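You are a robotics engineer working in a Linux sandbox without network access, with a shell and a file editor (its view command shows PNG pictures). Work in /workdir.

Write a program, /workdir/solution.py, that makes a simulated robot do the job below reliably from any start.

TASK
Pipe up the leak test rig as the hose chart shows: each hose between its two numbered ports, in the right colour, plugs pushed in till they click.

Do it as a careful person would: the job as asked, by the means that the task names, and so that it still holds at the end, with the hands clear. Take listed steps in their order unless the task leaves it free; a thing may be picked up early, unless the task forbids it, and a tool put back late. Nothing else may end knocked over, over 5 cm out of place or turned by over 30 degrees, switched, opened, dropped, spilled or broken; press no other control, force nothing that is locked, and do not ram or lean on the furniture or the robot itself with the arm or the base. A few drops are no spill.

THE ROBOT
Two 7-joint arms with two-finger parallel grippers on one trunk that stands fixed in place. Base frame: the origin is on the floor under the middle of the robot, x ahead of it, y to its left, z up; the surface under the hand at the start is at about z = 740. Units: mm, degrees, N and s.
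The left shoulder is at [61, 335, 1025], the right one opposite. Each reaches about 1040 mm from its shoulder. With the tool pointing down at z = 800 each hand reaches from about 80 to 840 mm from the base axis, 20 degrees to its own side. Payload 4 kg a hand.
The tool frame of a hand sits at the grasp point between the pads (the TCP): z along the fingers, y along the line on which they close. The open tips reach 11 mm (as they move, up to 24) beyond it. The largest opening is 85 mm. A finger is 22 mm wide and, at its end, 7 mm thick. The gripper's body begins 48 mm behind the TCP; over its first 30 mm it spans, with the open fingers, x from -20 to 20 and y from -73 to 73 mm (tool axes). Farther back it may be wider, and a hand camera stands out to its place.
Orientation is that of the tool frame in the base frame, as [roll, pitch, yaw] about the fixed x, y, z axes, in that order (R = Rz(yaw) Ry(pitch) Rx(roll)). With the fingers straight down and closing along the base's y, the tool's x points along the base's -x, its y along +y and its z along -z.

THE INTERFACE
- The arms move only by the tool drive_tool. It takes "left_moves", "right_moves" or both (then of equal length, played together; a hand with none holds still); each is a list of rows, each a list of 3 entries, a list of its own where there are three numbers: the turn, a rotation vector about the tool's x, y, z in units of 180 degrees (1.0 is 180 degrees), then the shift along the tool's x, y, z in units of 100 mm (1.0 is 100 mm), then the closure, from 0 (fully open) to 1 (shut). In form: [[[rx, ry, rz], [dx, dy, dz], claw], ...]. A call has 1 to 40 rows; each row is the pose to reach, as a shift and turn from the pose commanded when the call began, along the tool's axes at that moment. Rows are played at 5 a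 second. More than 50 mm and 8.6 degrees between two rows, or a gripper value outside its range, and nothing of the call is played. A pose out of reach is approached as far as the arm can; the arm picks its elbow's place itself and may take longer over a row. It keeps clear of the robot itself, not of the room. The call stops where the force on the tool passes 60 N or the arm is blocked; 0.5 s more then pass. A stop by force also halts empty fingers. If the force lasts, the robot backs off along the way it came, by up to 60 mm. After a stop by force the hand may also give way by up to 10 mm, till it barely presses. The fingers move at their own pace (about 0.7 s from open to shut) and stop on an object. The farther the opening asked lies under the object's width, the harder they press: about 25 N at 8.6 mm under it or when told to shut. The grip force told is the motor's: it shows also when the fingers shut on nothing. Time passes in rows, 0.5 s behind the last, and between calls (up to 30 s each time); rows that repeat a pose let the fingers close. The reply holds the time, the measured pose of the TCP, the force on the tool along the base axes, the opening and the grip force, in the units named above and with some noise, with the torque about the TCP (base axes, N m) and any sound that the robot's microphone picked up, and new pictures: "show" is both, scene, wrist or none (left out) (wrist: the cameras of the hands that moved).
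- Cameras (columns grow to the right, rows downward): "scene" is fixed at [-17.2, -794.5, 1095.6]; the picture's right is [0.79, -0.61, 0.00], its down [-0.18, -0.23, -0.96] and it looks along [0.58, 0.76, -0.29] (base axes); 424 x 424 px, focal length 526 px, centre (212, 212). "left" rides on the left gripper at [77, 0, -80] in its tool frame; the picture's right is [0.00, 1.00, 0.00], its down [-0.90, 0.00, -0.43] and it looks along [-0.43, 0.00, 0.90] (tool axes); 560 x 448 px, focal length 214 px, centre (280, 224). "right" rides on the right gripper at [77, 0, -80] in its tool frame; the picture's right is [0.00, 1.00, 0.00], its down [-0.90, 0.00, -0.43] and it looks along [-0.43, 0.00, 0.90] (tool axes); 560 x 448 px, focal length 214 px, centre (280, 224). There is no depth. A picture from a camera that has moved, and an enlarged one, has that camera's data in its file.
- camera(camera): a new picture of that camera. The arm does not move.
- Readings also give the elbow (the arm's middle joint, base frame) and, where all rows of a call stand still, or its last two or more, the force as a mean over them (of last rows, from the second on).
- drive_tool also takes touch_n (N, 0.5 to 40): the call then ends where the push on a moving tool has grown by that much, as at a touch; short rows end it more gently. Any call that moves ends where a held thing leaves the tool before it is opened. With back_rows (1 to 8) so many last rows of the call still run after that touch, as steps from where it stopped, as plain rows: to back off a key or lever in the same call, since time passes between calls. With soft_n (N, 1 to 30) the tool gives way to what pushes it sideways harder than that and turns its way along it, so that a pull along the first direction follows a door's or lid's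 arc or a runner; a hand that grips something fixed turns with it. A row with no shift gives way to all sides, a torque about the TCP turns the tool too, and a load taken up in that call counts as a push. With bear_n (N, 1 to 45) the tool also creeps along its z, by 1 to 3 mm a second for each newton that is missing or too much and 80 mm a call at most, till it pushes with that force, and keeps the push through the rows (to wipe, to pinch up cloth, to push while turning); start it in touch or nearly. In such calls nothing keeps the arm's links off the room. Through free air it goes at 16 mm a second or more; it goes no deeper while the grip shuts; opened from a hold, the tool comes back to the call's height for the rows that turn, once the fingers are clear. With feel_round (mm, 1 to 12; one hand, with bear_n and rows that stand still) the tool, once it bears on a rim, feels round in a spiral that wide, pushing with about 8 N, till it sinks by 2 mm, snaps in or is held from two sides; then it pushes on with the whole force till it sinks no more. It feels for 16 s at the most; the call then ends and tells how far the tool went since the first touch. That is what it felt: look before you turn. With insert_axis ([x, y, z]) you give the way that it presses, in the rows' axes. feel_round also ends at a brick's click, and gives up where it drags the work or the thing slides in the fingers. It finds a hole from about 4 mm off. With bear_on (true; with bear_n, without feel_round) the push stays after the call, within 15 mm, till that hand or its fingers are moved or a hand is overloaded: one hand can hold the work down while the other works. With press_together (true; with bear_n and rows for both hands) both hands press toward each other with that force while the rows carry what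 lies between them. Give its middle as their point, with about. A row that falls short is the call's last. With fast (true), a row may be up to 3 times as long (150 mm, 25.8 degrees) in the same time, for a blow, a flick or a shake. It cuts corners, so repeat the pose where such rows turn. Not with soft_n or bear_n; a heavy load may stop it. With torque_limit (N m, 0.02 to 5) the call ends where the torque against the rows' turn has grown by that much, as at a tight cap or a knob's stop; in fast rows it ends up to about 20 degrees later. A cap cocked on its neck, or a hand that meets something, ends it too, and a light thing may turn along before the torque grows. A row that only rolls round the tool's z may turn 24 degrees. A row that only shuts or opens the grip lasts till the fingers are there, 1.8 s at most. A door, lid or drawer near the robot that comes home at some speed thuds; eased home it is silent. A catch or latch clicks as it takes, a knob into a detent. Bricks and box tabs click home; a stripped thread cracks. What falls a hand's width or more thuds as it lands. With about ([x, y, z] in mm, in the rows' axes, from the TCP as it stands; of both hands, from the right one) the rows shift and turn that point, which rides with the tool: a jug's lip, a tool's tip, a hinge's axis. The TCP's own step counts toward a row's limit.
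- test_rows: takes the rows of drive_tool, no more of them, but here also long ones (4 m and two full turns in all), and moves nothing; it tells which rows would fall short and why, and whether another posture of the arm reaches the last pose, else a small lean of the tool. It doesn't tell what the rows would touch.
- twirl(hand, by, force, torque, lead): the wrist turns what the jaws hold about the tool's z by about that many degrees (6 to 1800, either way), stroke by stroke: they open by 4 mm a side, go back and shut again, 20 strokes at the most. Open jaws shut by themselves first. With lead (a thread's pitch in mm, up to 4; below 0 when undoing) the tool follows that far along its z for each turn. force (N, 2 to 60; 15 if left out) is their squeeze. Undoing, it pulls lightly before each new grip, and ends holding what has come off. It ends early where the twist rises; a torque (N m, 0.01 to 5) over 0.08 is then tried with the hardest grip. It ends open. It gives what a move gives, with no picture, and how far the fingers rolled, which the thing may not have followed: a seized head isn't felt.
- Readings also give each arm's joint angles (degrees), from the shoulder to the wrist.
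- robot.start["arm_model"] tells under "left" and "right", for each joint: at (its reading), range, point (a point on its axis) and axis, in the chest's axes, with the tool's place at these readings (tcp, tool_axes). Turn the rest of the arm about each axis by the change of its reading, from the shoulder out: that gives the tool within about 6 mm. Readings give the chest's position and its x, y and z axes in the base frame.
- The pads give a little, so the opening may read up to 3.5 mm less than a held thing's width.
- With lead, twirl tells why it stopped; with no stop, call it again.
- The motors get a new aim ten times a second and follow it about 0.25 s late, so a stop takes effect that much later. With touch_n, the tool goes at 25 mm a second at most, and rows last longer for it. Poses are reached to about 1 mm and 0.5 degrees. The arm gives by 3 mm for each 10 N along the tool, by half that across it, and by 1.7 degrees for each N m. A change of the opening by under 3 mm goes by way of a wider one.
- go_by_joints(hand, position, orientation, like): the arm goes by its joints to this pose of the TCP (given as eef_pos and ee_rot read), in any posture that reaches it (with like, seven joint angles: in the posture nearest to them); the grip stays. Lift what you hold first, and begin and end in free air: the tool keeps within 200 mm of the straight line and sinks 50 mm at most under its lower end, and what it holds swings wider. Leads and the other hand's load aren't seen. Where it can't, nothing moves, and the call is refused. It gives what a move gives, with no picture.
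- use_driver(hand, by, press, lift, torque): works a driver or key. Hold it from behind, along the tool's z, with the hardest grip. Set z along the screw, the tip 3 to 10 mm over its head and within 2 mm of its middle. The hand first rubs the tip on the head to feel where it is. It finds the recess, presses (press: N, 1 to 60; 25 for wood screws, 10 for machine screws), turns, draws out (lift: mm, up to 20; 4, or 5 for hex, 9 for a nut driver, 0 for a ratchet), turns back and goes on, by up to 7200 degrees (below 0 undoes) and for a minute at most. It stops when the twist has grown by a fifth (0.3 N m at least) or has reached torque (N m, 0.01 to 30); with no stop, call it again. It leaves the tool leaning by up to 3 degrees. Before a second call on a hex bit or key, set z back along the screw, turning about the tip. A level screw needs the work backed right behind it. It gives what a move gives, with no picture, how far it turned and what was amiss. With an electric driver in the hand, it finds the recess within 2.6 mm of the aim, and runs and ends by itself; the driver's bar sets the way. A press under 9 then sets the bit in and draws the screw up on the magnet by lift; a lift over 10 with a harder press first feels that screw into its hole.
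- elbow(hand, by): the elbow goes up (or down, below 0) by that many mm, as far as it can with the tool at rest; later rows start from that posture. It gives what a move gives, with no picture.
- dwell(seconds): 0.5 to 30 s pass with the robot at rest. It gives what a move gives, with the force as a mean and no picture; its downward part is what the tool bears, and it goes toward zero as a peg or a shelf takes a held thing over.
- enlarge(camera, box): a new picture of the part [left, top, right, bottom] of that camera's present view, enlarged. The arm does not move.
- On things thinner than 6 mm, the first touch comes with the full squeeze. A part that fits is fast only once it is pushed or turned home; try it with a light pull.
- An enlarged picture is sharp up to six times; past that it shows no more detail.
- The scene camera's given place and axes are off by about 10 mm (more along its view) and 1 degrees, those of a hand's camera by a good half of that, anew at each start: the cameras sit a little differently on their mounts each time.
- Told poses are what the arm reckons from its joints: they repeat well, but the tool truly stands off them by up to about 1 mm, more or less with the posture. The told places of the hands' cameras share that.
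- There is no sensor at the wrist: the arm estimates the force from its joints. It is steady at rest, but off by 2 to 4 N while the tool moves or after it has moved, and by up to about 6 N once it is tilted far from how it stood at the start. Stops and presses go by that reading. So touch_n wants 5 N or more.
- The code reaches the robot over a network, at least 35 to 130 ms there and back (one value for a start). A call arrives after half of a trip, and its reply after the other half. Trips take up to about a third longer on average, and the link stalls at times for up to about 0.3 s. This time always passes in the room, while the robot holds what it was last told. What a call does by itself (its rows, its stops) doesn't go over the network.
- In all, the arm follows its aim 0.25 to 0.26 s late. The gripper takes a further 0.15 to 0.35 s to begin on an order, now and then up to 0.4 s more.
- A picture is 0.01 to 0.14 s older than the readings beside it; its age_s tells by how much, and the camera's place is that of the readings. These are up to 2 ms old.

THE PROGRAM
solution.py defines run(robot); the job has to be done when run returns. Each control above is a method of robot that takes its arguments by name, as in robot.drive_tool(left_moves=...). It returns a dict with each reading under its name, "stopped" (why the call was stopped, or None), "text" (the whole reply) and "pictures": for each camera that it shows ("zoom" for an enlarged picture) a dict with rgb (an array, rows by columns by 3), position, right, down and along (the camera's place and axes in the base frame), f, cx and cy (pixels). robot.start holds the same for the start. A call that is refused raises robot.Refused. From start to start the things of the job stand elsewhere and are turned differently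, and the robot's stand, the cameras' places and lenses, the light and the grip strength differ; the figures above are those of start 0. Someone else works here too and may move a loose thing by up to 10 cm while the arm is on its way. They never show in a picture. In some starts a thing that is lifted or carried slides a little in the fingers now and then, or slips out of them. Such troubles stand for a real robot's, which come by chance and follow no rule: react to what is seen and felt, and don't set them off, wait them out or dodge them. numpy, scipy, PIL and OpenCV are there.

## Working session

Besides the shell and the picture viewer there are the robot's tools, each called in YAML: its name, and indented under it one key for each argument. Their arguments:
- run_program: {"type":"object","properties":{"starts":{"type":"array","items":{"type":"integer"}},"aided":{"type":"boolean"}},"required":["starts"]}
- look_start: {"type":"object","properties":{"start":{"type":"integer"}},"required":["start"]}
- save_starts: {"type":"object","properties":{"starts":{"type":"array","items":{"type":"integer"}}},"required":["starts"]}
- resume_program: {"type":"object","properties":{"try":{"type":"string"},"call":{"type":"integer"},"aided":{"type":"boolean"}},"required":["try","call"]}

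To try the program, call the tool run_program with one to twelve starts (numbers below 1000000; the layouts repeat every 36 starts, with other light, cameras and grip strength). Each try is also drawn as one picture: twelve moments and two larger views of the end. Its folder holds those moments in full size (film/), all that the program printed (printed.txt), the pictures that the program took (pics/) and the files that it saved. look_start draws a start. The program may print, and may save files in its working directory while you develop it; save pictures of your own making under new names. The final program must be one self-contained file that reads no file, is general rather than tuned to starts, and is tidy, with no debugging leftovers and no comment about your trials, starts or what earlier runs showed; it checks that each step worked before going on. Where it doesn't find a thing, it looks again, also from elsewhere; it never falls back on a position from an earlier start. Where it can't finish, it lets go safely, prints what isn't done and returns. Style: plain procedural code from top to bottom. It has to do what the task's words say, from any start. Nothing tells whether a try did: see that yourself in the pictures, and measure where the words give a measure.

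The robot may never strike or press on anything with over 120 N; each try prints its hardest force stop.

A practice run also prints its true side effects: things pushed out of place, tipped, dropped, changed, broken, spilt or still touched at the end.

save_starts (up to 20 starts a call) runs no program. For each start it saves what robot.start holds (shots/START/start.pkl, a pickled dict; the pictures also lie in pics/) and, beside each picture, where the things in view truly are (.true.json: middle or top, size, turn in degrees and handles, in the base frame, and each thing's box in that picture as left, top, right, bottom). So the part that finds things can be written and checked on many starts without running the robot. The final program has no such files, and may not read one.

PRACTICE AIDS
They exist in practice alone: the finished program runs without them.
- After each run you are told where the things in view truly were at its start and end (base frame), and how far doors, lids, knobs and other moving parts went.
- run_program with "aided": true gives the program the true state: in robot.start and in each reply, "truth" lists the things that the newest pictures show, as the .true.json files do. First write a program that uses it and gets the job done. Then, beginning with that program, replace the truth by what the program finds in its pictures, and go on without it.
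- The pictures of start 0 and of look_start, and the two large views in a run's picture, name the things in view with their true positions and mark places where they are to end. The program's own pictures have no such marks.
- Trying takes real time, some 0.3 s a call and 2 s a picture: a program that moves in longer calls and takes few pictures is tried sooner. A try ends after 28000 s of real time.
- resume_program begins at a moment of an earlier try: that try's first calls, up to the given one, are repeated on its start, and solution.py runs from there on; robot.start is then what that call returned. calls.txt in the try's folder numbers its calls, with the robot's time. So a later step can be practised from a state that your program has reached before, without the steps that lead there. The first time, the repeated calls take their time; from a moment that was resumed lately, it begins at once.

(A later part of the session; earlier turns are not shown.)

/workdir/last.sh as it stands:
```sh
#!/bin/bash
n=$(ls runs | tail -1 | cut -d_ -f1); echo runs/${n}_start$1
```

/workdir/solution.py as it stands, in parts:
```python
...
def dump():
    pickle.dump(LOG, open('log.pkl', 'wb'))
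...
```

View /workdir/v/a.png

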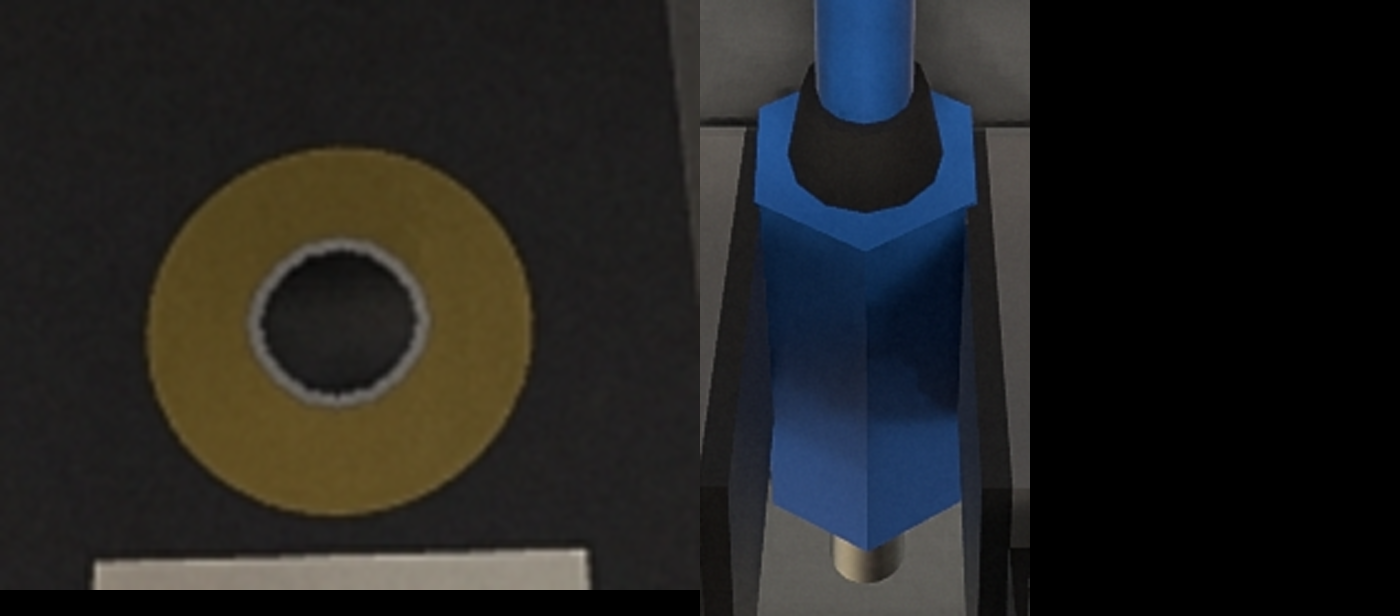

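```bash
mkdir -p /workdir/src; cd /workdir/src; cat > 00_head.py <<'E'
"""Pipe up the leak test rig as its hose chart shows."""
import itertools

import cv2
import numpy as np
from scipy import ndimage
from scipy.optimize import least_squares
from scipy.sparse import csr_matrix
from scipy.sparse.csgraph import dijkstra
from scipy.spatial import cKDTree
from scipy.spatial.transform import Rotation

HANDS = ("left", "right")
SIDE = {"left": 1, "right": -1}
COLOURS = ("red", "blue", "yellow")
UP = np.array([0.0, 0.0, 1.0])

TABLE = 740.0         # height of the bench top
PORTS = 16
PORT_HEIGHT = 31.0    # of the ports' axes over the bench
RING = 8.5            # outer radius of a port's brass ring
HOLE = 3.5            # radius of a port's hole

BODY = 16.0           # from a plug's middle to either end of its hexagonal body
NOSE = 14.0           # length of the metal nose in front of the body
CONE = 8.0            # length of the black cone behind the body
HOSE_RADIUS = 3.0

TIPS = 24.3           # how far the nearly shut fingers reach beyond the TCP
LEAN = 15.0           # of the hand towards the hose, for reach and a view of the port

READINGS = {}                                   # the newest readings of the robot
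OPENING = {hand: 85.0 for hand in HANDS}        # the opening last asked of each hand
MOUNT = {hand: np.zeros(6) for hand in HANDS}   # error of each camera: shift (mm), turn (degrees)
RIG = {}                                        # ports, and the axes 'ahead' and 'left'


class Unfinished(Exception):
    """The job cannot be carried on."""


def unit(v):
    return v / np.linalg.norm(v, axis=-1, keepdims=True)


def heading(v):
    return np.degrees(np.arctan2(v[1], v[0]))


def level(yaw):
    return np.array([np.cos(np.radians(yaw)), np.sin(np.radians(yaw)), 0.0])


def turn(vector):
    """Rotation matrix of a rotation vector in degrees."""
    return Rotation.from_rotvec(vector, degrees=True).as_matrix()


def angle_between(a, b):
    return np.degrees(Rotation.from_matrix(a.T @ b).magnitude())
E
cat > 10_motion.py <<'E'


# ---------------------------------------------------------------- moving

def attitude(yaw=0.0, lean=0.0, roll=0.0):
    """Tool axes of a hand that points down, with its tips swung towards yaw by lean."""
    swing = Rotation.from_euler("xyz", [roll, -lean, yaw], degrees=True).as_matrix()
    return swing @ np.diag([-1.0, 1.0, -1.0])


def tool_pose(hand):
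    axes = Rotation.from_euler("xyz", READINGS[hand + "_ee_rot"], degrees=True).as_matrix()
    return np.array(READINGS[hand + "_eef_pos"], float), axes


def row_count(start, goal, step):
    return int(np.ceil(max(np.linalg.norm(goal[0] - start[0]) / step,
                           angle_between(start[1], goal[1]) / 7.5, 0.01)))


def rows_through(hand, path, counts):
    """Rows that lead from the present pose through the poses of path, counts[i] to each."""
    origin, frame = last = tool_pose(hand)
    claw = float(np.clip(1 - OPENING[hand] / 85, 0, 1))
    rows = []
    for pose, count in zip(path, counts):
        swing = Rotation.from_matrix(last[1].T @ pose[1]).as_rotvec(degrees=True)
        for part in np.arange(1, count + 1) / count:
            place = last[0] + part * (pose[0] - last[0])
            spin = Rotation.from_matrix(frame.T @ last[1] @ turn(part * swing)).as_rotvec()
            rows.append([(spin / np.pi).tolist(), (frame.T @ (place - origin) / 100).tolist(), claw])
        last = pose
    return rows


def has_arrived(hand, pose):
    place, axes = tool_pose(hand)
    return np.linalg.norm(place - pose[0]) < 5 and angle_between(axes, pose[1]) < 2


def move_hands(robot, goals, step=45.0, rest=0, **options):
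    """Move each hand of goals straight to its pose, together. True if all arrive."""
    count = max(row_count(tool_pose(hand), goal, step) for hand, goal in goals.items())
    moves = {}
    for hand, goal in goals.items():
        rows = rows_through(hand, [goal], [count])
        moves[hand + "_moves"] = (rows + rows[-1:] * rest)[:40]
    READINGS.update(robot.drive_tool(**moves, **options))
    if count > 40 and not READINGS["stopped"]:
        return move_hands(robot, goals, step, rest, **options)
    return not READINGS["stopped"] and all(has_arrived(*goal) for goal in goals.items())


def move(robot, hand, place, axes=None, **options):
    axes = tool_pose(hand)[1] if axes is None else axes
    return move_hands(robot, {hand: (np.asarray(place, float), axes)}, **options)


def set_opening(robot, hand, opening):
    """Open or shut the fingers where the hand is; gives the opening that results."""
    OPENING[hand] = opening
    move(robot, hand, *tool_pose(hand), rest=2)
    return READINGS[hand + "_grip_width"]
E
cat > 20_camera.py <<'E'


# ---------------------------------------------------------------- cameras

def make_view(hand, picture, grey=None):
    """A picture with its camera's data, its colours scaled so that the bench is 1, 1, 1."""
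    rgb = np.asarray(picture["rgb"], np.float32)
    if grey is None:
        pixels = rgb[:240:2, ::2].reshape(-1, 3)
        plain = (np.ptp(pixels, axis=1) < 0.27 * pixels.max(1)) & (pixels.mean(1) > 55)
        grey = np.median(pixels[plain] if plain.any() else pixels, axis=0)
    left, _, right = np.linalg.svd(np.array([picture[key] for key in ("right", "down", "along")]).T)
    return {"hand": hand, "rgb": rgb / grey, "grey": grey, "tool": tool_pose(hand),
            "told": (np.array(picture["position"], float), left @ right), "f": picture["f"],
            "centre": np.array([picture["cx"], picture["cy"]]) - 0.5}


def look(robot, hand):
    return make_view(hand, robot.camera(camera=hand)["pictures"][hand])


def look_closely(robot, hand, middle, zoom, grey=None):
    """An enlarged picture round the given pixel of the hand's camera."""
    half = np.array([280.0, 224.0]) / zoom
    middle = np.clip(middle, half, [560, 448] - half)
    box = [int(round(side)) for side in (*(middle - half), *(middle + half))]
    return make_view(hand, robot.enlarge(camera=hand, box=box)["pictures"]["zoom"], grey)


def camera_pose(view, mount=None):
    mount = MOUNT[view["hand"]] if mount is None else mount
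    place, axes = view["told"]
    return place + axes @ mount[:3], axes @ turn(mount[3:])


def project(view, points, mount=None):
    place, axes = camera_pose(view, mount)
    local = (points - place) @ axes
    return local[..., :2] / np.maximum(local[..., 2:], 1.0) * view["f"] + view["centre"]


def meet_plane(view, pixels, point, normal):
    """Where the rays of the pixels meet a plane."""
    place, axes = camera_pose(view)
    flat = (pixels - view["centre"]) / view["f"]
    rays = flat @ axes[:, :2].T + axes[:, 2]
    return place + rays * (((point - place) @ normal) / (rays @ normal))[..., None]


def sample(image, pixels):
    """The image's values at an array of pixels; 0 outside."""
    grid = pixels.astype(np.float32).reshape(-1, pixels.shape[-2], 2)
    values = cv2.remap(image, grid, None, cv2.INTER_LINEAR)
    return values.reshape(pixels.shape[:-1] + image.shape[2:])


def tint(rgb, colour):
    """How much a pixel has of a hose's colour: about 1 on the hose and 0 on grey."""
    r, g, b = rgb[..., 0], rgb[..., 1], rgb[..., 2]
    if colour == "red":
        return (r - g - np.maximum(g - b, 0)) / 0.8
    if colour == "blue":
        return (b - r) / 1.0
    return (np.minimum(r, 1.3 * g) - b) / 1.0


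def find_edges(view, pixels, normals, reach, inside):
    """Look along each normal for the step out of a region; inside(rgb) is 1 in it and 0 beyond.

    Gives the steps' distances from the pixels, and which of them were found."""
    steps = np.arange(-reach - 2.5, reach + 2.6, 0.5)
    rgb = sample(view["rgb"], pixels[:, None] + steps[:, None] * normals[:, None])
    rgb = ndimage.gaussian_filter1d(rgb, 1.2, axis=1)
    member = np.clip(inside(rgb), 0, 1)
    slope = np.linalg.norm(rgb[:, 2:] - rgb[:, :-2], axis=-1)[:, 3:-3]
    drop = member[:, :-8] - member[:, 8:]
    steps = steps[4:-4]
    worth = slope * np.clip(drop, 0, 0.6) * np.exp(-0.5 * (steps / reach) ** 2)
    best = worth[:, 1:-1].argmax(1) + 1
    each = np.arange(len(best))
    before, peak, after = (slope[each, best + k] for k in (-1, 0, 1))
    shift = np.clip(0.5 * (after - before) / np.maximum(2 * peak - before - after, 1e-6), -1, 1)
    framed = np.all((pixels > reach + 3) & (pixels < np.array([556, 444]) - reach), axis=1)
    return steps[best] + 0.5 * shift, framed & (drop[each, best] > 0.25) & (peak > 0.02)
E
cat > 30_rig.py <<'E'


# ---------------------------------------------------------------- the rig

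def brass(rgb):
    return (np.minimum(rgb[..., 0], 1.3 * rgb[..., 1]) - rgb[..., 2]) / (rgb.sum(-1) + 0.3) / 0.2


def ring_likeness(view, middle, left, half_width, half_height, step):
    """How much each point of an upright patch looks like a port; gives the points too."""
    reach = int(11 / step)
    across, high = (np.arange(-int(half / step) - reach, int(half / step) + reach + 1) * step
                    for half in (half_width, half_height))
    points = middle + across[None, :, None] * left + high[:, None, None] * UP
    rgb = sample(view["rgb"], project(view, points))
    radius = np.hypot(*np.mgrid[-reach:reach + 1, -reach:reach + 1]) * step
    ring = cv2.GaussianBlur(((radius > HOLE) & (radius < RING)).astype(np.float32), (0, 0), 1 / step)
    yellow = brass(rgb)
    likeness = cv2.matchTemplate(yellow, ring, cv2.TM_CCOEFF_NORMED)
    contrast = cv2.matchTemplate(yellow, ring, cv2.TM_CCOEFF) / np.sum((ring - ring.mean()) ** 2)
    return likeness * np.clip(contrast / 0.3, 0, 1), points[reach:-reach, reach:-reach]


def spot_rings(view):
    """Rough places of all that looks like a port, taken to be at the ports' height."""
    height = (TABLE + PORT_HEIGHT) * UP
    found = []
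    for x in np.arange(400.0, 950.0, 8.0):
        likeness, points = ring_likeness(view, height + [x, 0, 0], level(90), 650, 5, 1.0)
        peaks = (likeness > 0.6) & (likeness == ndimage.maximum_filter(likeness, 21))
        found += zip(likeness[peaks], meet_plane(view, project(view, points[peaks]), height, UP))
    rings = []
    for _, place in sorted(found, key=lambda ring: -ring[0]):
        if all(np.linalg.norm(place - other) > 25 for other in rings):
            rings.append(place)
    return np.array(rings).reshape(-1, 3)


def row_of_rings(rings):
    """The largest set of rings that lie in one row across the bench, from left to right."""
    best = rings[:0]
    for a, b in itertools.combinations(rings, 2):
        along = unit(a - b)
        row = rings[np.abs((rings - a) @ np.cross(along, UP)) < 7]
        if abs(along[1]) > 0.8 and len(row) > len(best):
            best = row
    return best[np.argsort(-best[:, 1])]


def ring_pixel(view, port, left, search):
    """The pixel of the middle of the ring that is expected near port, or None."""
    likeness, points = ring_likeness(view, port, left, search, search, 0.5)
    if likeness.max() < 0.55:
        return None
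    port = points.reshape(-1, 3)[likeness.argmax()]
    angles = np.radians(np.arange(0, 360, 10))[:, None]
    spokes = np.cos(angles) * left + np.sin(angles) * UP
    rim = project(view, port + RING * spokes)
    along = unit(np.roll(rim, 1, 0) - np.roll(rim, -1, 0))
    normals = along[:, ::-1] * [1, -1]
    normals *= np.sign(np.sum(normals * (rim - rim.mean(0)), axis=1))[:, None]
    offsets, seen = find_edges(view, rim, normals, max(1.5, np.ptp(rim[:, 0]) / 12), brass)
    if seen.sum() < 24:
        return None
    design = np.c_[normals, np.ones(len(rim))][seen]
    fit = least_squares(lambda x: design @ x - offsets[seen], np.zeros(3), loss="cauchy", f_scale=0.3)
    return project(view, port) + fit.x[:2] if np.median(np.abs(fit.fun)) < 0.5 else None


def adjust(views, sightings, ports):
    """Fit the row of ports and the cameras' mounts to sightings (view, port, column, row)."""
    count = len(ports)

    def row_at(x):
        return np.c_[x[12] + x[13] / 100 * x[15:15 + count], x[15:15 + count], np.full(count, x[14])]

    def misfit(x):
        row, sway = row_at(x), x[15 + count:].reshape(-1, 3)
        parts = [x[:12] / np.tile([6, 6, 6, 0.7, 0.7, 0.7], 2), sway.ravel() / 0.4,
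                 (row - ports).ravel() / 30]
        for index, view in enumerate(views):
            own = sightings[sightings[:, 0] == index]
            mount = x[6 * HANDS.index(view["hand"]):][:6]
            parts.append((project(view, row[own[:, 1].astype(int)] + sway[index], mount)
                          - own[:, 2:]).ravel() / 0.2)
        return np.concatenate(parts)

    slope, x0 = np.polyfit(ports[:, 1], ports[:, 0], 1)
    start = np.r_[MOUNT["left"], MOUNT["right"], x0, 100 * slope, ports[:, 2].mean(), ports[:, 1],
                  np.zeros(3 * len(views))]
    x = least_squares(misfit, start, loss="soft_l1", f_scale=1.5, max_nfev=25).x
    MOUNT.update(left=x[:6], right=x[6:12])
    return row_at(x)


def sight_ports(views, ports, search):
    left = unit(ports[0] - ports[-1])
    sightings = []
    for (index, view), (number, port) in itertools.product(enumerate(views), enumerate(ports)):
        pixel = ring_pixel(view, port, left, search)
        if pixel is not None:
            sightings.append([index, number, *pixel])
    return np.array(sightings).reshape(-1, 4)


def look_with_both(robot, places, axes):
    move_hands(robot, {hand: (place, axes) for hand, place in zip(HANDS, places)}, rest=1)
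    return [look(robot, hand) for hand in HANDS]


def find_row(robot):
    """Look for the whole row of ports, from one place after another."""
    for x, y, z, lean in ((470, 0, 940, 38), (500, 70, 970, 32), (440, -70, 960, 38), (420, 30, 1000, 25)):
        views = look_with_both(robot, [np.array([x, y + SIDE[hand] * 160.0, z]) for hand in HANDS],
                               attitude(0, lean))
        rows = [row_of_rings(spot_rings(view)) for view in views]
        if min(len(row) for row in rows) < 5:
            continue
        common = [b - a for a in rows[0] for b in rows[1] if abs(b[1] - a[1]) < 21]
        if len(common) < 3:
            continue
        shift = np.median(common, axis=0)
        first, second = rows[0] + shift / 2, rows[1] - shift / 2
        extra = [ring for ring in second if np.abs(first[:, 1] - ring[1]).min() > 22]
        row = np.array(sorted([*first, *extra], key=lambda ring: -ring[1]))
        if len(row) == PORTS and np.ptp(np.diff(row[:, 1])) < 25:
            return row, views
    raise Unfinished("the rig's %d ports were not found" % PORTS)


def measure_rig(robot):
    """Find the ports, and learn how the hands' cameras sit by seeing them from many sides."""
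    ports, views = find_row(robot)
    middle = ports.mean(0)
    for dx, dy, dz, yaw, lean, roll in ((-90, 0, 100, 0, 40, 0), (-90, -55, 95, 26, 34, 0),
                                        (-85, -45, 95, 0, 32, 18), (-60, 0, 115, 0, 12, 0),
                                        (-85, 45, 95, 0, 32, -18), (-90, 55, 95, -26, 34, 0),
                                        (-55, 0, 70, 0, 30, 0)):
        places = [middle + [dx, dy + SIDE[hand] * 200, dz] for hand in HANDS]
        views += look_with_both(robot, places, attitude(yaw, lean, roll))
    for search in (15, 6, 3):
        sightings = sight_ports(views, ports, search)
        ports = adjust(views, sightings, ports)
    if np.bincount(sightings[:, 1].astype(int), minlength=PORTS).min() < 2:
        raise Unfinished("not every port of the rig was seen well")
    left = unit(ports[0] - ports[-1])
    RIG.update(ports=ports, left=left, ahead=np.cross(left, UP), middle=ports.mean(0) * [1, 1, 0])


def on_bench(back, left, height):
    """The point so far back from the rig's face, left of its middle and over the bench."""
    return RIG["middle"] - back * RIG["ahead"] + left * RIG["left"] + (TABLE + height) * UP
E
cd ..; cat > t_cal.py <<'E'
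import pickle,time,numpy as np
np.set_printoptions(linewidth=200,suppress=True,precision=2)
for f in ('00_head','10_motion','20_camera','30_rig'): exec(open(f'src/{f}.py').read())
for s in (0,4,9):
    L=pickle.load(open(f'runs/005_start{s}/log.pkl','rb'))
    views=[]
    for l in L:
        READINGS.update({l['hand']+'_ee_rot':[0,0,0],l['hand']+'_eef_pos':[0,0,0]})
        if l['tag']=='cal': views.append(make_view(l['hand'],l['pic']))
    MOUNT.update(left=np.zeros(6),right=np.zeros(6))
    t=time.time()
    rows=[row_of_rings(spot_rings(v)) for v in (views[10],views[0])]
    print(rows[0][:,:2].T.round(),rows[1][:,:2].T.round(),time.time()-t,sep='\n')
    common = [b - a for a in rows[0] for b in rows[1] if abs(b[1] - a[1]) < 21]
    shift = np.median(common, axis=0)
    first, second = rows[0] + shift / 2, rows[1] - shift / 2
    extra = [ring for ring in second if np.abs(first[:, 1] - ring[1]).min() > 22]
    ports = np.array(sorted([*first, *extra], key=lambda ring: -ring[1]))
    for search in (15,6,3):
        si=sight_ports(views,ports,search); ports=adjust(views,si,ports)
        e=np.array([project(views[int(a[0])],ports[int(a[1])])-a[2:] for a in si])
        print(len(si),e.std(0),MOUNT,ports[0],ports[-1],round(time.time()-t,1))
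    print(np.diff(ports[:,1]))
E
python3 t_cal.py
```

```text
[[ 601.  601.  601.  601.  600.  599.  600.  600.  600.  599.  599.  599.  599.]
 [ 287.  245.  197.  155.  113.   66.   18.  -24.  -66. -112. -154. -202. -243.]]
[[ 598.  598.  596.  596.  596.  596.  595.  595.  595.  593.  593.  592.  592.  592.  592.  591.]
 [ 274.  233.  185.  144.  103.   57.   11.  -30.  -71. -116. -158. -203. -244. -290. -331. -375.]]
0.49813055992126465
203 [0.54 0.37] {'left': array([-2.85, -0.1 , -5.3 ,  0.46, -0.01, -0.09]), 'right': array([ 1.88,  1.09, -8.47, -0.14,  0.08, -0.21])} [594.12 283.23 771.21] [ 592.52 -383.39  771.21] 2.0
203 [0.54 0.38] {'left': array([-2.86, -0.1 , -5.26,  0.47, -0.  , -0.08]), 'right': array([ 1.91,  1.  , -8.47, -0.16,  0.08, -0.21])} [594.1  283.16 771.17] [ 592.53 -383.41  771.17] 3.1
202 [0.54 0.38] {'left': array([-2.86, -0.13, -5.26,  0.47, -0.  , -0.09]), 'right': array([ 1.9 ,  0.99, -8.47, -0.16,  0.08, -0.21])} [594.1  283.17 771.16] [ 592.52 -383.39  771.16] 4.3
[-42.14 -47.17 -42.15 -42.17 -47.15 -47.09 -42.11 -42.08 -47.11 -42.1  -47.01 -42.07 -47.08 -42.08 -47.05]
[[ 692.  692.  690.  690.  690.  690.  690.  690.  690.  690.  688.  688.  688.  688.  688.  688.]
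 [ 432.  390.  341.  299.  257.  209.  162.  120.   78.   30.  -11.  -59. -100. -147. -189. -235.]]
[[ 702.  700.  700.  700.  698.  698.  698.  698.  698.  696.  696.  696.  696.  696.  696.]
 [ 389.  340.  298.  255.  207.  160.  118.   76.   29.  -14.  -60. -101. -148. -190. -237.]]
0.4861600399017334
221 [0.23 0.3 ] {'left': array([ 4.89, -0.77,  4.31, -0.21, -0.1 , -0.16]), 'right': array([ 5.52, -0.34, -4.85,  0.32,  0.07, -0.22])} [692.07 433.01 770.42] [ 693.23 -232.32  770.42] 2.1
220 [0.23 0.28] {'left': array([ 4.85, -0.76,  4.31, -0.21, -0.09, -0.16]), 'right': array([ 5.55, -0.35, -4.83,  0.31,  0.07, -0.22])} [692.07 433.01 770.44] [ 693.23 -232.3   770.44] 3.1
220 [0.23 0.29] {'left': array([ 4.86, -0.76,  4.31, -0.21, -0.09, -0.16]), 'right': array([ 5.54, -0.36, -4.84,  0.31,  0.07, -0.22])} [692.07 433.01 770.45] [ 693.23 -232.29  770.45] 4.1
[-41.92 -46.92 -41.93 -41.97 -46.97 -47.02 -42.02 -42.03 -47.05 -42.05 -47.03 -42.07 -47.11 -42.12 -47.1 ]
[[ 745.  745.  747.  746.  746.  747.  746.  745.  745.  747.  751.  745.  745.  747.  747.  747.]
 [ 385.  343.  297.  254.  211.  164.  116.   73.   31.  -18.  -62. -110. -152. -202. -246. -294.]]
[[ 743.  742.  742.  740.  740.  737.  737.  736.  735.  735.  735.  733.  732.  732.  732.  730.]
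 [ 375.  332.  286.  242.  202.  154.  108.   67.   26.  -20.  -61. -107. -147. -193. -233. -278.]]
0.4397306442260742
229 [0.75 0.54] {'left': array([-2.94,  2.71,  4.83,  0.13,  0.36,  0.07]), 'right': array([ 3.32,  4.63, -4.52,  0.03,  0.03, -0.36])} [743.53 382.9  771.81] [ 742.19 -282.49  771.81] 1.9
230 [0.39 0.54] {'left': array([-2.93,  2.8 ,  4.83,  0.14,  0.36,  0.07]), 'right': array([ 3.35,  4.54, -4.52, -0.01,  0.03, -0.36])} [743.59 382.91 771.87] [ 742.18 -282.46  771.87] 3.0
230 [0.39 0.53] {'left': array([-2.92,  2.81,  4.84,  0.14,  0.36,  0.07]), 'right': array([ 3.36,  4.56, -4.53, -0.  ,  0.03, -0.36])} [743.59 382.91 771.88] [ 742.19 -282.46  771.88] 3.9
[-42.04 -47.   -42.06 -42.08 -47.03 -47.05 -42.06 -42.04 -47.06 -42.03 -47.   -41.98 -47.06 -41.96 -46.92]
```

```bash
cd /workdir; cat > dev.py <<'E'


# ---- development hooks
import os as _os, pickle as _pickle, time as _time
def say(*a):
    with open('say.txt', 'a') as f: print(f"[{READINGS.get('time', 0):.0f}]", *a, file=f)
def pack(v):
    w = {k: v[k] for k in ('hand', 'grey', 'tool', 'told', 'f', 'centre')}
    w['png'] = cv2.imencode('.png', np.clip(v['rgb'] * v['grey'] + .5, 0, 255).astype(np.uint8))[1]
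    return w
def keep(name, views=(), **more):
    _pickle.dump(dict(views=[pack(v) for v in views], MOUNT=MOUNT, RIG=RIG, **more), open(name + '.pkl', 'wb'))
_move_hands = move_hands
def move_hands(robot, goals, *a, **k):
    ok = _move_hands(robot, goals, *a, **k)
    if not ok:
        extra = [l[:150] for l in READINGS['text'].split('\n') if not l.startswith(('left_', 'right_', 'chest', 'time')) and 'joints allow' not in l]
        say('  short', {h: (g[0].round().tolist(), (tool_pose(h)[0] - g[0]).round(1).tolist(), round(angle_between(tool_pose(h)[1], g[1]), 1)) for h, g in goals.items()}, extra)
    return ok
E
cat > e5.py <<'E'
def run(robot):
    READINGS.update(robot.start)
    measure_rig(robot)
    say({h: MOUNT[h].round(2).tolist() for h in HANDS}, RIG['ports'][[0, -1]].round(1).tolist(), _time.process_time())
    move_hands(robot, {'left': (on_bench(130, 90, 350), attitude(0, 62)), 'right': (on_bench(200, -330, 300), attitude())}, rest=1)
    v = look(robot, 'left')
    z = look_closely(robot, 'left', project(v, on_bench(-150, 0, 230)), 1.8, v['grey'])
    keep('chart', [v, z])
    views = []
    for back, height, lean, lefts in ((153, 250, 0, (110, -300)), (153, 250, 0, (300, -110)), (80, 155, 10, (400, -80)), (80, 155, 10, (240, -240)), (80, 155, 10, (80, -400))):
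        views += look_with_both(robot, [on_bench(back, l, height) for l in lefts], attitude(0, lean))
    keep('survey', views)
    for yaw in (40, 60, 90, -170):
        for h in HANDS:
            rows = rows_through(h, [(on_bench(100, SIDE[h] * 100, 40), attitude(yaw, 15))], [10])
            r = robot.test_rows(**{h + '_moves': rows})
            say(h, yaw, {k: v for k, v in r.items() if k in ('text', 'stopped')})
E
cat src/{00_head,10_motion,20_camera,30_rig}.py dev.py e5.py > solution.py
```

```text
(no output)
```

run_program:
  starts: [2,4,8,14,19,21,24,26,29,32]

```text
start 2: the program ran to its end; ended at 38 s after 50 calls; force stops 0; side effects: none; picture: runs/008_start2/film.png
truly, at the start (base frame, mm): yellow hose middle [474.0, 404.0, 744.0]; yellow hose plug middle [587.0, 393.0, 748.0], turned -107.0 degrees; yellow hose plug middle [574.0, 349.0, 748.0], turned -107.0 degrees; yellow hose middle [471.0, 192.0, 744.0]; yellow hose plug middle [585.0, 200.0, 748.0], turned -98.0 degrees; yellow hose plug middle [579.0, 154.0, 748.0], turned -98.0 degrees; blue hose middle [557.0, 189.0, 746.0]; blue hose plug middle [662.0, 212.0, 748.0], turned -77.0 degrees; blue hose plug middle [672.0, 167.0, 748.0], turned -77.0 degrees; blue hose middle [533.0, 75.0, 744.0]; blue hose plug middle [643.0, 104.0, 748.0], turned -87.0 degrees; blue hose plug middle [645.0, 58.0, 748.0], turned -87.0 degrees; blue hose middle [561.0, -55.0, 751.0]; blue hose plug middle [656.0, 2.0, 749.0], turned -67.0 degrees; blue hose plug middle [664.0, -12.0, 748.0], turned -59.0 degrees; red hose middle [587.0, -55.0, 744.0]
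truly, at the end (base frame, mm): yellow hose middle [474.0, 404.0, 744.0]; yellow hose plug middle [587.0, 393.0, 748.0], turned -107.0 degrees; yellow hose plug middle [574.0, 349.0, 748.0], turned -107.0 degrees; yellow hose middle [471.0, 192.0, 744.0]; yellow hose plug middle [585.0, 200.0, 748.0], turned -98.0 degrees; yellow hose plug middle [579.0, 154.0, 748.0], turned -98.0 degrees; blue hose middle [557.0, 189.0, 746.0]; blue hose plug middle [662.0, 212.0, 748.0], turned -77.0 degrees; blue hose plug middle [672.0, 167.0, 748.0], turned -77.0 degrees; blue hose middle [533.0, 75.0, 744.0]; blue hose plug middle [643.0, 104.0, 748.0], turned -87.0 degrees; blue hose plug middle [645.0, 58.0, 748.0], turned -87.0 degrees; blue hose middle [561.0, -55.0, 751.0]; blue hose plug middle [656.0, 2.0, 749.0], turned -67.0 degrees; blue hose plug middle [664.0, -12.0, 748.0], turned -59.0 degrees; red hose middle [587.0, -55.0, 744.0]

start 4: the program ran to its end; ended at 34 s after 50 calls; force stops 0; side effects: none; picture: runs/008_start4/film.png
truly, at the start (base frame, mm): yellow hose middle [516.0, 349.0, 747.0]; yellow hose plug middle [568.0, 453.0, 748.0], turned -39.0 degrees; yellow hose plug middle [614.0, 408.0, 748.0], turned -46.0 degrees; yellow hose middle [482.0, 262.0, 744.0]; yellow hose plug middle [593.0, 290.0, 748.0], turned -87.0 degrees; yellow hose plug middle [595.0, 244.0, 748.0], turned -87.0 degrees; blue hose middle [502.0, 289.0, 748.0]; blue hose plug middle [600.0, 339.0, 748.0], turned 123.0 degrees; blue hose plug middle [606.0, 311.0, 751.0], turned 94.0 degrees; blue hose middle [511.0, 163.0, 744.0]; blue hose plug middle [625.0, 157.0, 748.0], turned -105.0 degrees; blue hose plug middle [613.0, 112.0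, 748.0], turned -105.0 degrees; blue hose middle [473.0, -80.0, 744.0]; blue hose plug middle [569.0, -19.0, 748.0], turned -69.0 degrees; blue hose plug middle [585.0, -61.0, 748.0], turned -69.0 degrees; red hose middle [512.0, 44.0, 744.0]
truly, at the end (base frame, mm): yellow hose middle [516.0, 349.0, 747.0]; yellow hose plug middle [568.0, 453.0, 748.0], turned -39.0 degrees; yellow hose plug middle [614.0, 408.0, 748.0], turned -46.0 degrees; yellow hose middle [482.0, 262.0, 744.0]; yellow hose plug middle [593.0, 290.0, 748.0], turned -87.0 degrees; yellow hose plug middle [595.0, 244.0, 748.0], turned -87.0 degrees; blue hose middle [502.0, 289.0, 748.0]; blue hose plug middle [600.0, 339.0, 748.0], turned 123.0 degrees; blue hose plug middle [606.0, 311.0, 751.0], turned 94.0 degrees; blue hose middle [511.0, 163.0, 744.0]; blue hose plug middle [625.0, 157.0, 748.0], turned -105.0 degrees; blue hose plug middle [613.0, 112.0, 748.0], turned -105.0 degrees; blue hose middle [473.0, -80.0, 744.0]; blue hose plug middle [569.0, -19.0, 748.0], turned -69.0 degrees; blue hose plug middle [585.0, -61.0, 748.0], turned -69.0 degrees; red hose middle [512.0, 44.0, 744.0]

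start 8: the program ran to its end; ended at 36 s after 50 calls; force stops 0; side effects: none; picture: runs/008_start8/film.png
truly, at the start (base frame, mm): yellow hose middle [572.0, 372.0, 744.0]; yellow hose plug middle [669.0, 435.0, 748.0], turned -69.0 degrees; yellow hose plug middle [689.0, 374.0, 748.0], turned -76.0 degrees; yellow hose middle [509.0, 209.0, 744.0]; yellow hose plug middle [623.0, 218.0, 748.0], turned -97.0 degrees; yellow hose plug middle [617.0, 173.0, 748.0], turned -97.0 degrees; blue hose middle [528.0, 344.0, 746.0]; blue hose plug middle [639.0, 385.0, 748.0], turned -82.0 degrees; blue hose plug middle [640.0, 301.0, 748.0], turned -98.0 degrees; blue hose middle [535.0, 122.0, 744.0]; blue hose plug middle [648.0, 114.0, 748.0], turned -106.0 degrees; blue hose plug middle [635.0, 69.0, 748.0], turned -106.0 degrees; blue hose middle [487.0, -82.0, 746.0]; blue hose plug middle [572.0, -150.0, 749.0], turned -136.0 degrees; blue hose plug middle [587.0, -126.0, 748.0], turned -107.0 degrees; red hose middle [598.0, -22.0, 744.0]
truly, at the end (base frame, mm): yellow hose middle [572.0, 372.0, 744.0]; yellow hose plug middle [669.0, 435.0, 748.0], turned -69.0 degrees; yellow hose plug middle [689.0, 374.0, 748.0], turned -76.0 degrees; yellow hose middle [509.0, 209.0, 744.0]; yellow hose plug middle [623.0, 218.0, 748.0], turned -97.0 degrees; yellow hose plug middle [617.0, 173.0, 748.0], turned -97.0 degrees; blue hose middle [528.0, 344.0, 746.0]; blue hose plug middle [639.0, 385.0, 748.0], turned -82.0 degrees; blue hose plug middle [640.0, 301.0, 748.0], turned -98.0 degrees; blue hose middle [535.0, 122.0, 744.0]; blue hose plug middle [648.0, 114.0, 748.0], turned -106.0 degrees; blue hose plug middle [635.0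, 69.0, 748.0], turned -106.0 degrees; blue hose middle [487.0, -82.0, 746.0]; blue hose plug middle [572.0, -150.0, 749.0], turned -136.0 degrees; blue hose plug middle [587.0, -126.0, 748.0], turned -107.0 degrees; red hose middle [598.0, -22.0, 744.0]

start 14: the program ran to its end; ended at 34 s after 50 calls; force stops 0; side effects: none; picture: runs/008_start14/film.png
truly, at the start (base frame, mm): yellow hose middle [426.0, 361.0, 744.0]; yellow hose plug middle [538.0, 343.0, 748.0], turned -111.0 degrees; yellow hose plug middle [522.0, 300.0, 748.0], turned -111.0 degrees; yellow hose middle [382.0, 115.0, 747.0]; yellow hose plug middle [496.0, 115.0, 748.0], turned -102.0 degrees; yellow hose plug middle [488.0, 74.0, 748.0], turned -100.0 degrees; blue hose middle [369.0, 174.0, 746.0]; blue hose plug middle [474.0, 221.0, 748.0], turned -77.0 degrees; blue hose plug middle [479.0, 184.0, 749.0], turned -71.0 degrees; blue hose middle [389.0, 21.0, 744.0]; blue hose plug middle [502.0, 22.0, 748.0], turned -101.0 degrees; blue hose plug middle [493.0, -23.0, 748.0], turned -101.0 degrees; blue hose middle [336.0, -223.0, 744.0]; blue hose plug middle [433.0, -164.0, 748.0], turned -70.0 degrees; blue hose plug middle [449.0, -207.0, 748.0], turned -70.0 degrees; red hose middle [372.0, -88.0, 744.0]
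truly, at the end (base frame, mm): yellow hose middle [426.0, 361.0, 744.0]; yellow hose plug middle [538.0, 343.0, 748.0], turned -111.0 degrees; yellow hose plug middle [522.0, 300.0, 748.0], turned -111.0 degrees; yellow hose middle [382.0, 115.0, 747.0]; yellow hose plug middle [496.0, 115.0, 748.0], turned -102.0 degrees; yellow hose plug middle [488.0, 74.0, 748.0], turned -100.0 degrees; blue hose middle [369.0, 174.0, 746.0]; blue hose plug middle [474.0, 221.0, 748.0], turned -77.0 degrees; blue hose plug middle [479.0, 184.0, 749.0], turned -71.0 degrees; blue hose middle [389.0, 21.0, 744.0]; blue hose plug middle [502.0, 22.0, 748.0], turned -101.0 degrees; blue hose plug middle [493.0, -23.0, 748.0], turned -101.0 degrees; blue hose middle [336.0, -223.0, 744.0]; blue hose plug middle [433.0, -164.0, 748.0], turned -70.0 degrees; blue hose plug middle [449.0, -207.0, 748.0], turned -70.0 degrees; red hose middle [372.0, -88.0, 744.0]

start 19: the program ran to its end; ended at 39 s after 53 calls; force stops 0; side effects: none; picture: runs/008_start19/film.png
truly, at the start (base frame, mm): yellow hose middle [477.0, 425.0, 744.0]; yellow hose plug middle [591.0, 429.0, 748.0], turned -99.0 degrees; yellow hose plug middle [583.0, 384.0, 748.0], turned -99.0 degrees; yellow hose middle [494.0, 248.0, 747.0]; yellow hose plug middle [591.0, 182.0, 748.0], turned -138.0 degrees; yellow hose plug middle [524.0, 134.0, 753.0], turned -151.0 degrees; blue hose middle [552.0, 287.0, 747.0]; blue hose plug middle [658.0, 325.0, 748.0], turned -80.0 degrees; blue hose plug middle [661.0, 304.0, 748.0], turned -71.0 degrees; blue hose middle [581.0, 180.0, 744.0]; blue hose plug middle [688.0, 232.0, 748.0], turned -77.0 degrees; blue hose plug middle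 [694.0, 138.0, 748.0], turned -98.0 degrees; blue hose middle [548.0, -55.0, 744.0]; blue hose plug middle [657.0, -84.0, 748.0], turned -117.0 degrees; blue hose plug middle [637.0, -125.0, 748.0], turned -117.0 degrees; red hose middle [551.0, 93.0, 744.0]
truly, at the end (base frame, mm): yellow hose middle [477.0, 425.0, 744.0]; yellow hose plug middle [591.0, 429.0, 748.0], turned -99.0 degrees; yellow hose plug middle [583.0, 384.0, 748.0], turned -99.0 degrees; yellow hose middle [494.0, 248.0, 747.0]; yellow hose plug middle [591.0, 182.0, 748.0], turned -138.0 degrees; yellow hose plug middle [524.0, 134.0, 753.0], turned -151.0 degrees; blue hose middle [552.0, 287.0, 747.0]; blue hose plug middle [658.0, 325.0, 748.0], turned -80.0 degrees; blue hose plug middle [661.0, 304.0, 748.0], turned -71.0 degrees; blue hose middle [581.0, 180.0, 744.0]; blue hose plug middle [688.0, 232.0, 748.0], turned -77.0 degrees; blue hose plug middle [694.0, 138.0, 748.0], turned -98.0 degrees; blue hose middle [548.0, -55.0, 744.0]; blue hose plug middle [657.0, -84.0, 748.0], turned -117.0 degrees; blue hose plug middle [637.0, -125.0, 748.0], turned -117.0 degrees; red hose middle [551.0, 93.0, 744.0]

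start 21: the program ran to its end; ended at 34 s after 50 calls; force stops 0; side effects: none; picture: runs/008_start21/film.png
truly, at the start (base frame, mm): yellow hose middle [430.0, 350.0, 744.0]; yellow hose plug middle [540.0, 377.0, 748.0], turned -88.0 degrees; yellow hose plug middle [542.0, 331.0, 748.0], turned -88.0 degrees; yellow hose middle [530.0, 127.0, 763.0]; yellow hose plug middle [616.0, 199.0, 750.0], turned -140.0 degrees; yellow hose plug middle [636.0, 155.0, 747.0], turned -20.0 degrees; blue hose middle [517.0, 236.0, 744.0]; blue hose plug middle [623.0, 278.0, 748.0], turned -80.0 degrees; blue hose plug middle [631.0, 233.0, 748.0], turned -80.0 degrees; blue hose middle [506.0, 105.0, 748.0]; blue hose plug middle [594.0, 37.0, 748.0], turned -137.0 degrees; blue hose plug middle [582.0, 24.0, 748.0], turned -126.0 degrees; blue hose middle [484.0, -150.0, 744.0]; blue hose plug middle [596.0, -132.0, 748.0], turned -92.0 degrees; blue hose plug middle [594.0, -178.0, 748.0], turned -92.0 degrees; red hose middle [466.0, -41.0, 744.0]
truly, at the end (base frame, mm): yellow hose middle [430.0, 350.0, 744.0]; yellow hose plug middle [540.0, 377.0, 748.0], turned -88.0 degrees; yellow hose plug middle [542.0, 331.0, 748.0], turned -88.0 degrees; yellow hose middle [530.0, 127.0, 763.0]; yellow hose plug middle [616.0, 199.0, 750.0], turned -140.0 degrees; yellow hose plug middle [636.0, 155.0, 747.0], turned -20.0 degrees; blue hose middle [517.0, 236.0, 744.0]; blue hose plug middle [623.0, 278.0, 748.0], turned -80.0 degrees; blue hose plug middle [631.0, 233.0, 748.0], turned -80.0 degrees; blue hose middle [506.0, 105.0, 748.0]; blue hose plug middle [594.0, 37.0, 748.0], turned -137.0 degrees; blue hose plug middle [582.0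, 24.0, 748.0], turned -126.0 degrees; blue hose middle [484.0, -150.0, 744.0]; blue hose plug middle [596.0, -132.0, 748.0], turned -92.0 degrees; blue hose plug middle [594.0, -178.0, 748.0], turned -92.0 degrees; red hose middle [466.0, -41.0, 744.0]

start 24: the program ran to its end; ended at 37 s after 53 calls; force stops 0; side effects: none; picture: runs/008_start24/film.png
truly, at the start (base frame, mm): yellow hose middle [585.0, 387.0, 763.0]; yellow hose plug middle [675.0, 447.0, 747.0], turned -142.0 degrees; yellow hose plug middle [686.0, 435.0, 749.0], turned 24.0 degrees; yellow hose middle [524.0, 155.0, 744.0]; yellow hose plug middle [636.0, 174.0, 748.0], turned -92.0 degrees; yellow hose plug middle [635.0, 128.0, 748.0], turned -92.0 degrees; blue hose middle [568.0, 349.0, 746.0]; blue hose plug middle [618.0, 250.0, 748.0], turned -163.0 degrees; blue hose plug middle [598.0, 241.0, 748.0], turned -155.0 degrees; blue hose middle [547.0, 25.0, 744.0]; blue hose plug middle [655.0, 62.0, 748.0], turned -83.0 degrees; blue hose plug middle [661.0, 16.0, 748.0], turned -83.0 degrees; blue hose middle [534.0, -170.0, 744.0]; blue hose plug middle [645.0, -144.0, 748.0], turned -89.0 degrees; blue hose plug middle [646.0, -190.0, 748.0], turned -89.0 degrees; red hose middle [522.0, -61.0, 744.0]
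truly, at the end (base frame, mm): yellow hose middle [585.0, 387.0, 763.0]; yellow hose middle [524.0, 155.0, 744.0]; yellow hose plug middle [636.0, 174.0, 748.0], turned -92.0 degrees; yellow hose plug middle [635.0, 128.0, 748.0], turned -92.0 degrees; blue hose middle [568.0, 349.0, 746.0]; blue hose plug middle [618.0, 250.0, 748.0], turned -163.0 degrees; blue hose plug middle [598.0, 241.0, 748.0], turned -155.0 degrees; blue hose middle [547.0, 25.0, 744.0]; blue hose plug middle [655.0, 62.0, 748.0], turned -83.0 degrees; blue hose plug middle [661.0, 16.0, 748.0], turned -83.0 degrees; blue hose middle [534.0, -170.0, 744.0]; blue hose plug middle [645.0, -144.0, 748.0], turned -89.0 degrees; blue hose plug middle [646.0, -190.0, 748.0], turned -89.0 degrees; red hose middle [522.0, -61.0, 744.0]; red hose plug middle [633.0, -39.0, 748.0], turned -91.0 degrees; red hose plug middle [633.0, -85.0, 748.0], turned -91.0 degrees

start 26: the program ran to its end; ended at 36 s after 50 calls; force stops 0; side effects: none; picture: runs/008_start26/film.png
truly, at the start (base frame, mm): yellow hose middle [534.0, 491.0, 744.0]; yellow hose plug middle [639.0, 449.0, 748.0], turned -123.0 degrees; yellow hose plug middle [614.0, 410.0, 748.0], turned -123.0 degrees; yellow hose middle [469.0, 190.0, 744.0]; yellow hose plug middle [582.0, 201.0, 748.0], turned -96.0 degrees; yellow hose plug middle [577.0, 155.0, 748.0], turned -96.0 degrees; blue hose middle [507.0, 269.0, 744.0]; blue hose plug middle [618.0, 294.0, 748.0], turned -89.0 degrees; blue hose plug middle [619.0, 248.0, 748.0], turned -89.0 degrees; blue hose middle [577.0, 75.0, 744.0]; blue hose plug middle [666.0, 145.0, 748.0], turned -63.0 degrees; blue hose plug middle [688.0,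 104.0, 748.0], turned -64.0 degrees; blue hose middle [510.0, -123.0, 744.0]; blue hose plug middle [618.0, -105.0, 748.0], turned -93.0 degrees; blue hose plug middle [624.0, -127.0, 748.0], turned -83.0 degrees; red hose middle [480.0, 18.0, 748.0]
truly, at the end (base frame, mm): yellow hose middle [534.0, 491.0, 744.0]; yellow hose plug middle [639.0, 449.0, 748.0], turned -123.0 degrees; yellow hose plug middle [614.0, 410.0, 748.0], turned -123.0 degrees; yellow hose middle [469.0, 190.0, 744.0]; yellow hose plug middle [582.0, 201.0, 748.0], turned -96.0 degrees; yellow hose plug middle [577.0, 155.0, 748.0], turned -96.0 degrees; blue hose middle [507.0, 269.0, 744.0]; blue hose plug middle [618.0, 294.0, 748.0], turned -89.0 degrees; blue hose plug middle [619.0, 248.0, 748.0], turned -89.0 degrees; blue hose middle [577.0, 75.0, 744.0]; blue hose plug middle [666.0, 145.0, 748.0], turned -63.0 degrees; blue hose plug middle [688.0, 104.0, 748.0], turned -64.0 degrees; blue hose middle [510.0, -123.0, 744.0]; blue hose plug middle [618.0, -105.0, 748.0], turned -93.0 degrees; blue hose plug middle [624.0, -127.0, 748.0], turned -83.0 degrees; red hose middle [480.0, 18.0, 748.0]

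start 29: the program ran to its end; ended at 40 s after 50 calls; force stops 0; side effects: none; picture: runs/008_start29/film.png
truly, at the start (base frame, mm): yellow hose middle [486.0, 235.0, 744.0]; yellow hose plug middle [572.0, 310.0, 748.0], turned -60.0 degrees; yellow hose plug middle [594.0, 270.0, 748.0], turned -60.0 degrees; yellow hose middle [532.0, 60.0, 747.0]; yellow hose plug middle [629.0, 113.0, 748.0], turned 124.0 degrees; yellow hose plug middle [639.0, 76.0, 751.0], turned 92.0 degrees; blue hose middle [612.0, 174.0, 747.0]; blue hose plug middle [717.0, 200.0, 748.0], turned 110.0 degrees; blue hose plug middle [717.0, 142.0, 750.0], turned 67.0 degrees; blue hose middle [573.0, -22.0, 744.0]; blue hose plug middle [675.0, 30.0, 748.0], turned -75.0 degrees; blue hose plug middle [687.0, -15.0, 748.0], turned -75.0 degrees; blue hose middle [526.0, -255.0, 760.0]; blue hose plug middle [617.0, -194.0, 747.0], turned -137.0 degrees; blue hose plug middle [629.0, -217.0, 749.0], turned 19.0 degrees; red hose middle [527.0, -95.0, 744.0]
truly, at the end (base frame, mm): yellow hose middle [486.0, 235.0, 744.0]; yellow hose plug middle [594.0, 270.0, 748.0], turned -60.0 degrees; yellow hose middle [532.0, 60.0, 747.0]; yellow hose plug middle [629.0, 113.0, 748.0], turned 124.0 degrees; yellow hose plug middle [639.0, 76.0, 751.0], turned 92.0 degrees; blue hose middle [612.0, 174.0, 747.0]; blue hose plug middle [717.0, 200.0, 748.0], turned 110.0 degrees; blue hose plug middle [717.0, 142.0, 750.0], turned 67.0 degrees; blue hose middle [573.0, -22.0, 744.0]; blue hose plug middle [675.0, 30.0, 748.0], turned -75.0 degrees; blue hose plug middle [687.0, -15.0, 748.0], turned -75.0 degrees; blue hose middle [526.0, -255.0, 760.0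]; blue hose plug middle [617.0, -194.0, 747.0], turned -137.0 degrees; blue hose plug middle [629.0, -217.0, 749.0], turned 19.0 degrees; red hose middle [527.0, -95.0, 744.0]; red hose plug middle [640.0, -80.0, 748.0], turned -94.0 degrees

start 32: the program ran to its end; ended at 36 s after 50 calls; force stops 0; side effects: none; picture: runs/008_start32/film.png
truly, at the start (base frame, mm): yellow hose middle [392.0, 343.0, 744.0]; yellow hose plug middle [505.0, 330.0, 748.0], turned -108.0 degrees; yellow hose plug middle [491.0, 287.0, 748.0], turned -108.0 degrees; yellow hose middle [352.0, 139.0, 744.0]; yellow hose plug middle [464.0, 119.0, 748.0], turned -112.0 degrees; yellow hose plug middle [447.0, 76.0, 748.0], turned -112.0 degrees; blue hose middle [388.0, 216.0, 744.0]; blue hose plug middle [501.0, 220.0, 748.0], turned -100.0 degrees; blue hose plug middle [494.0, 175.0, 748.0], turned -100.0 degrees; blue hose middle [411.0, 11.0, 744.0]; blue hose plug middle [524.0, 27.0, 748.0], turned -93.0 degrees; blue hose plug middle [521.0, -18.0, 748.0], turned -93.0 degrees; blue hose middle [324.0, -180.0, 744.0]; blue hose plug middle [436.0, -163.0, 748.0], turned -93.0 degrees; blue hose plug middle [434.0, -209.0, 748.0], turned -93.0 degrees; red hose middle [386.0, -72.0, 744.0]
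truly, at the end (base frame, mm): yellow hose middle [392.0, 343.0, 744.0]; yellow hose plug middle [505.0, 330.0, 748.0], turned -108.0 degrees; yellow hose plug middle [491.0, 287.0, 748.0], turned -108.0 degrees; yellow hose middle [352.0, 139.0, 744.0]; yellow hose plug middle [464.0, 119.0, 748.0], turned -112.0 degrees; yellow hose plug middle [447.0, 76.0, 748.0], turned -112.0 degrees; blue hose middle [388.0, 216.0, 744.0]; blue hose plug middle [501.0, 220.0, 748.0], turned -100.0 degrees; blue hose plug middle [494.0, 175.0, 748.0], turned -100.0 degrees; blue hose middle [411.0, 11.0, 744.0]; blue hose plug middle [524.0, 27.0, 748.0], turned -93.0 degrees; blue hose plug middle [521.0, -18.0, 748.0], turned -93.0 degrees; blue hose middle [324.0, -180.0, 744.0]; blue hose plug middle [436.0, -163.0, 748.0], turned -93.0 degrees; blue hose plug middle [434.0, -209.0, 748.0], turned -93.0 degrees; red hose middle [386.0, -72.0, 744.0]
```

```bash
cd /workdir; for s in 2 4 8 14 19 21 24 26 29 32; do grep -v "left [-0-9]* {\|right [-0-9]* {" $(./last.sh $s)/say.txt | cut -c1-330; done; tail -8 $(./last.sh 2)/say.txt | cut -c1-500
```

```text
[18] {'left': [4.98, -6.11, -15.4, -0.4, -0.11, -0.41], 'right': [4.81, -5.5, -7.93, 0.08, 0.25, 0.01]} [[743.2, 382.7, 770.9], [744.4, -281.7, 770.9]] 4.906232968
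[17] {'left': [4.35, -0.62, 5.0, -0.22, -0.03, -0.19], 'right': [5.6, 0.15, -4.05, 0.32, 0.1, -0.27]} [[692.4, 432.7, 770.4], [694.2, -232.3, 770.4]] 4.626869347
[17] {'left': [-0.75, -4.02, -4.21, 0.09, -0.28, 0.04], 'right': [-1.46, 4.42, 18.3, 0.08, -0.2, 0.33]} [[742.9, 383.1, 770.6], [741.8, -284.4, 770.6]] 4.844005029
[17] {'left': [2.58, 1.21, -4.85, -0.52, -0.44, 0.74], 'right': [-0.97, -4.36, 6.02, -0.18, -0.5, -0.31]} [[591.1, 284.1, 770.5], [593.8, -382.9, 770.5]] 4.58674059
[20] {'left': [3.51, 3.69, 7.6, 0.02, -0.74, 0.0], 'right': [-2.76, 2.19, -15.43, 0.31, 0.43, 0.13]} [[742.4, 382.6, 770.6], [743.9, -282.5, 770.6]] 5.692913084
[17] {'left': [-5.84, 4.0, -2.5, 0.13, 0.05, 0.1], 'right': [-0.48, -1.01, 2.03, -0.52, 0.36, 0.06]} [[692.7, 333.0, 770.6], [692.4, -333.2, 770.6]] 4.870316278
[19] {'left': [-5.6, 7.02, 0.39, 0.57, 0.19, -0.06], 'right': [5.44, -1.04, 8.89, 0.1, -0.2, -0.51]} [[741.5, 333.8, 770.6], [742.3, -332.1, 770.6]] 5.252699085
[17] {'left': [3.34, 1.78, -9.79, -0.09, 0.49, 0.15], 'right': [-3.22, 0.23, 6.1, 0.05, -0.2, -0.09]} [[742.6, 381.0, 770.8], [742.3, -283.4, 770.8]] 4.571649825
[18] {'left': [2.02, -1.14, 5.22, -0.15, 0.69, -0.55], 'right': [-1.55, -2.86, 6.43, 0.4, 0.43, 0.44]} [[744.0, 283.6, 770.5], [744.3, -382.9, 770.5]] 4.963639931
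[19] {'left': [-1.75, 2.54, 0.39, 0.24, 0.08, -0.24], 'right': [-4.71, -2.85, -3.94, 0.19, 0.23, -0.57]} [[590.7, 282.1, 770.2], [593.0, -382.6, 770.2]] 4.766123972
[37] left 40 {'stopped': None, 'text': 'every row is in reach'}
[37] right 40 {'stopped': None, 'text': 'every row is in reach'}
[37] left 60 {'stopped': None, 'text': 'every row is in reach'}
[37] right 60 {'stopped': None, 'text': 'every row is in reach'}
[37] left 90 {'stopped': None, 'text': 'every row is in reach'}
[37] right 90 {'stopped': None, 'text': 'every row is in reach'}
[37] left -170 {'stopped': None, 'text': 'left hand would fall short: row 4, 5, 6, 7, 8, 9, 10 (row 4: joint 7 at its end (1 is at the shoulder); short by 11.0 mm and 17.0 degrees; another posture of the arm reaches the last pose)'}
[37] right -170 {'stopped': None, 'text': 'right hand would fall short: row 10 (row 10: joint 7 at its end (1 is at the shoulder); short by 11.0 mm and 6.0 degrees; another posture of the arm reaches the last pose)'}
```

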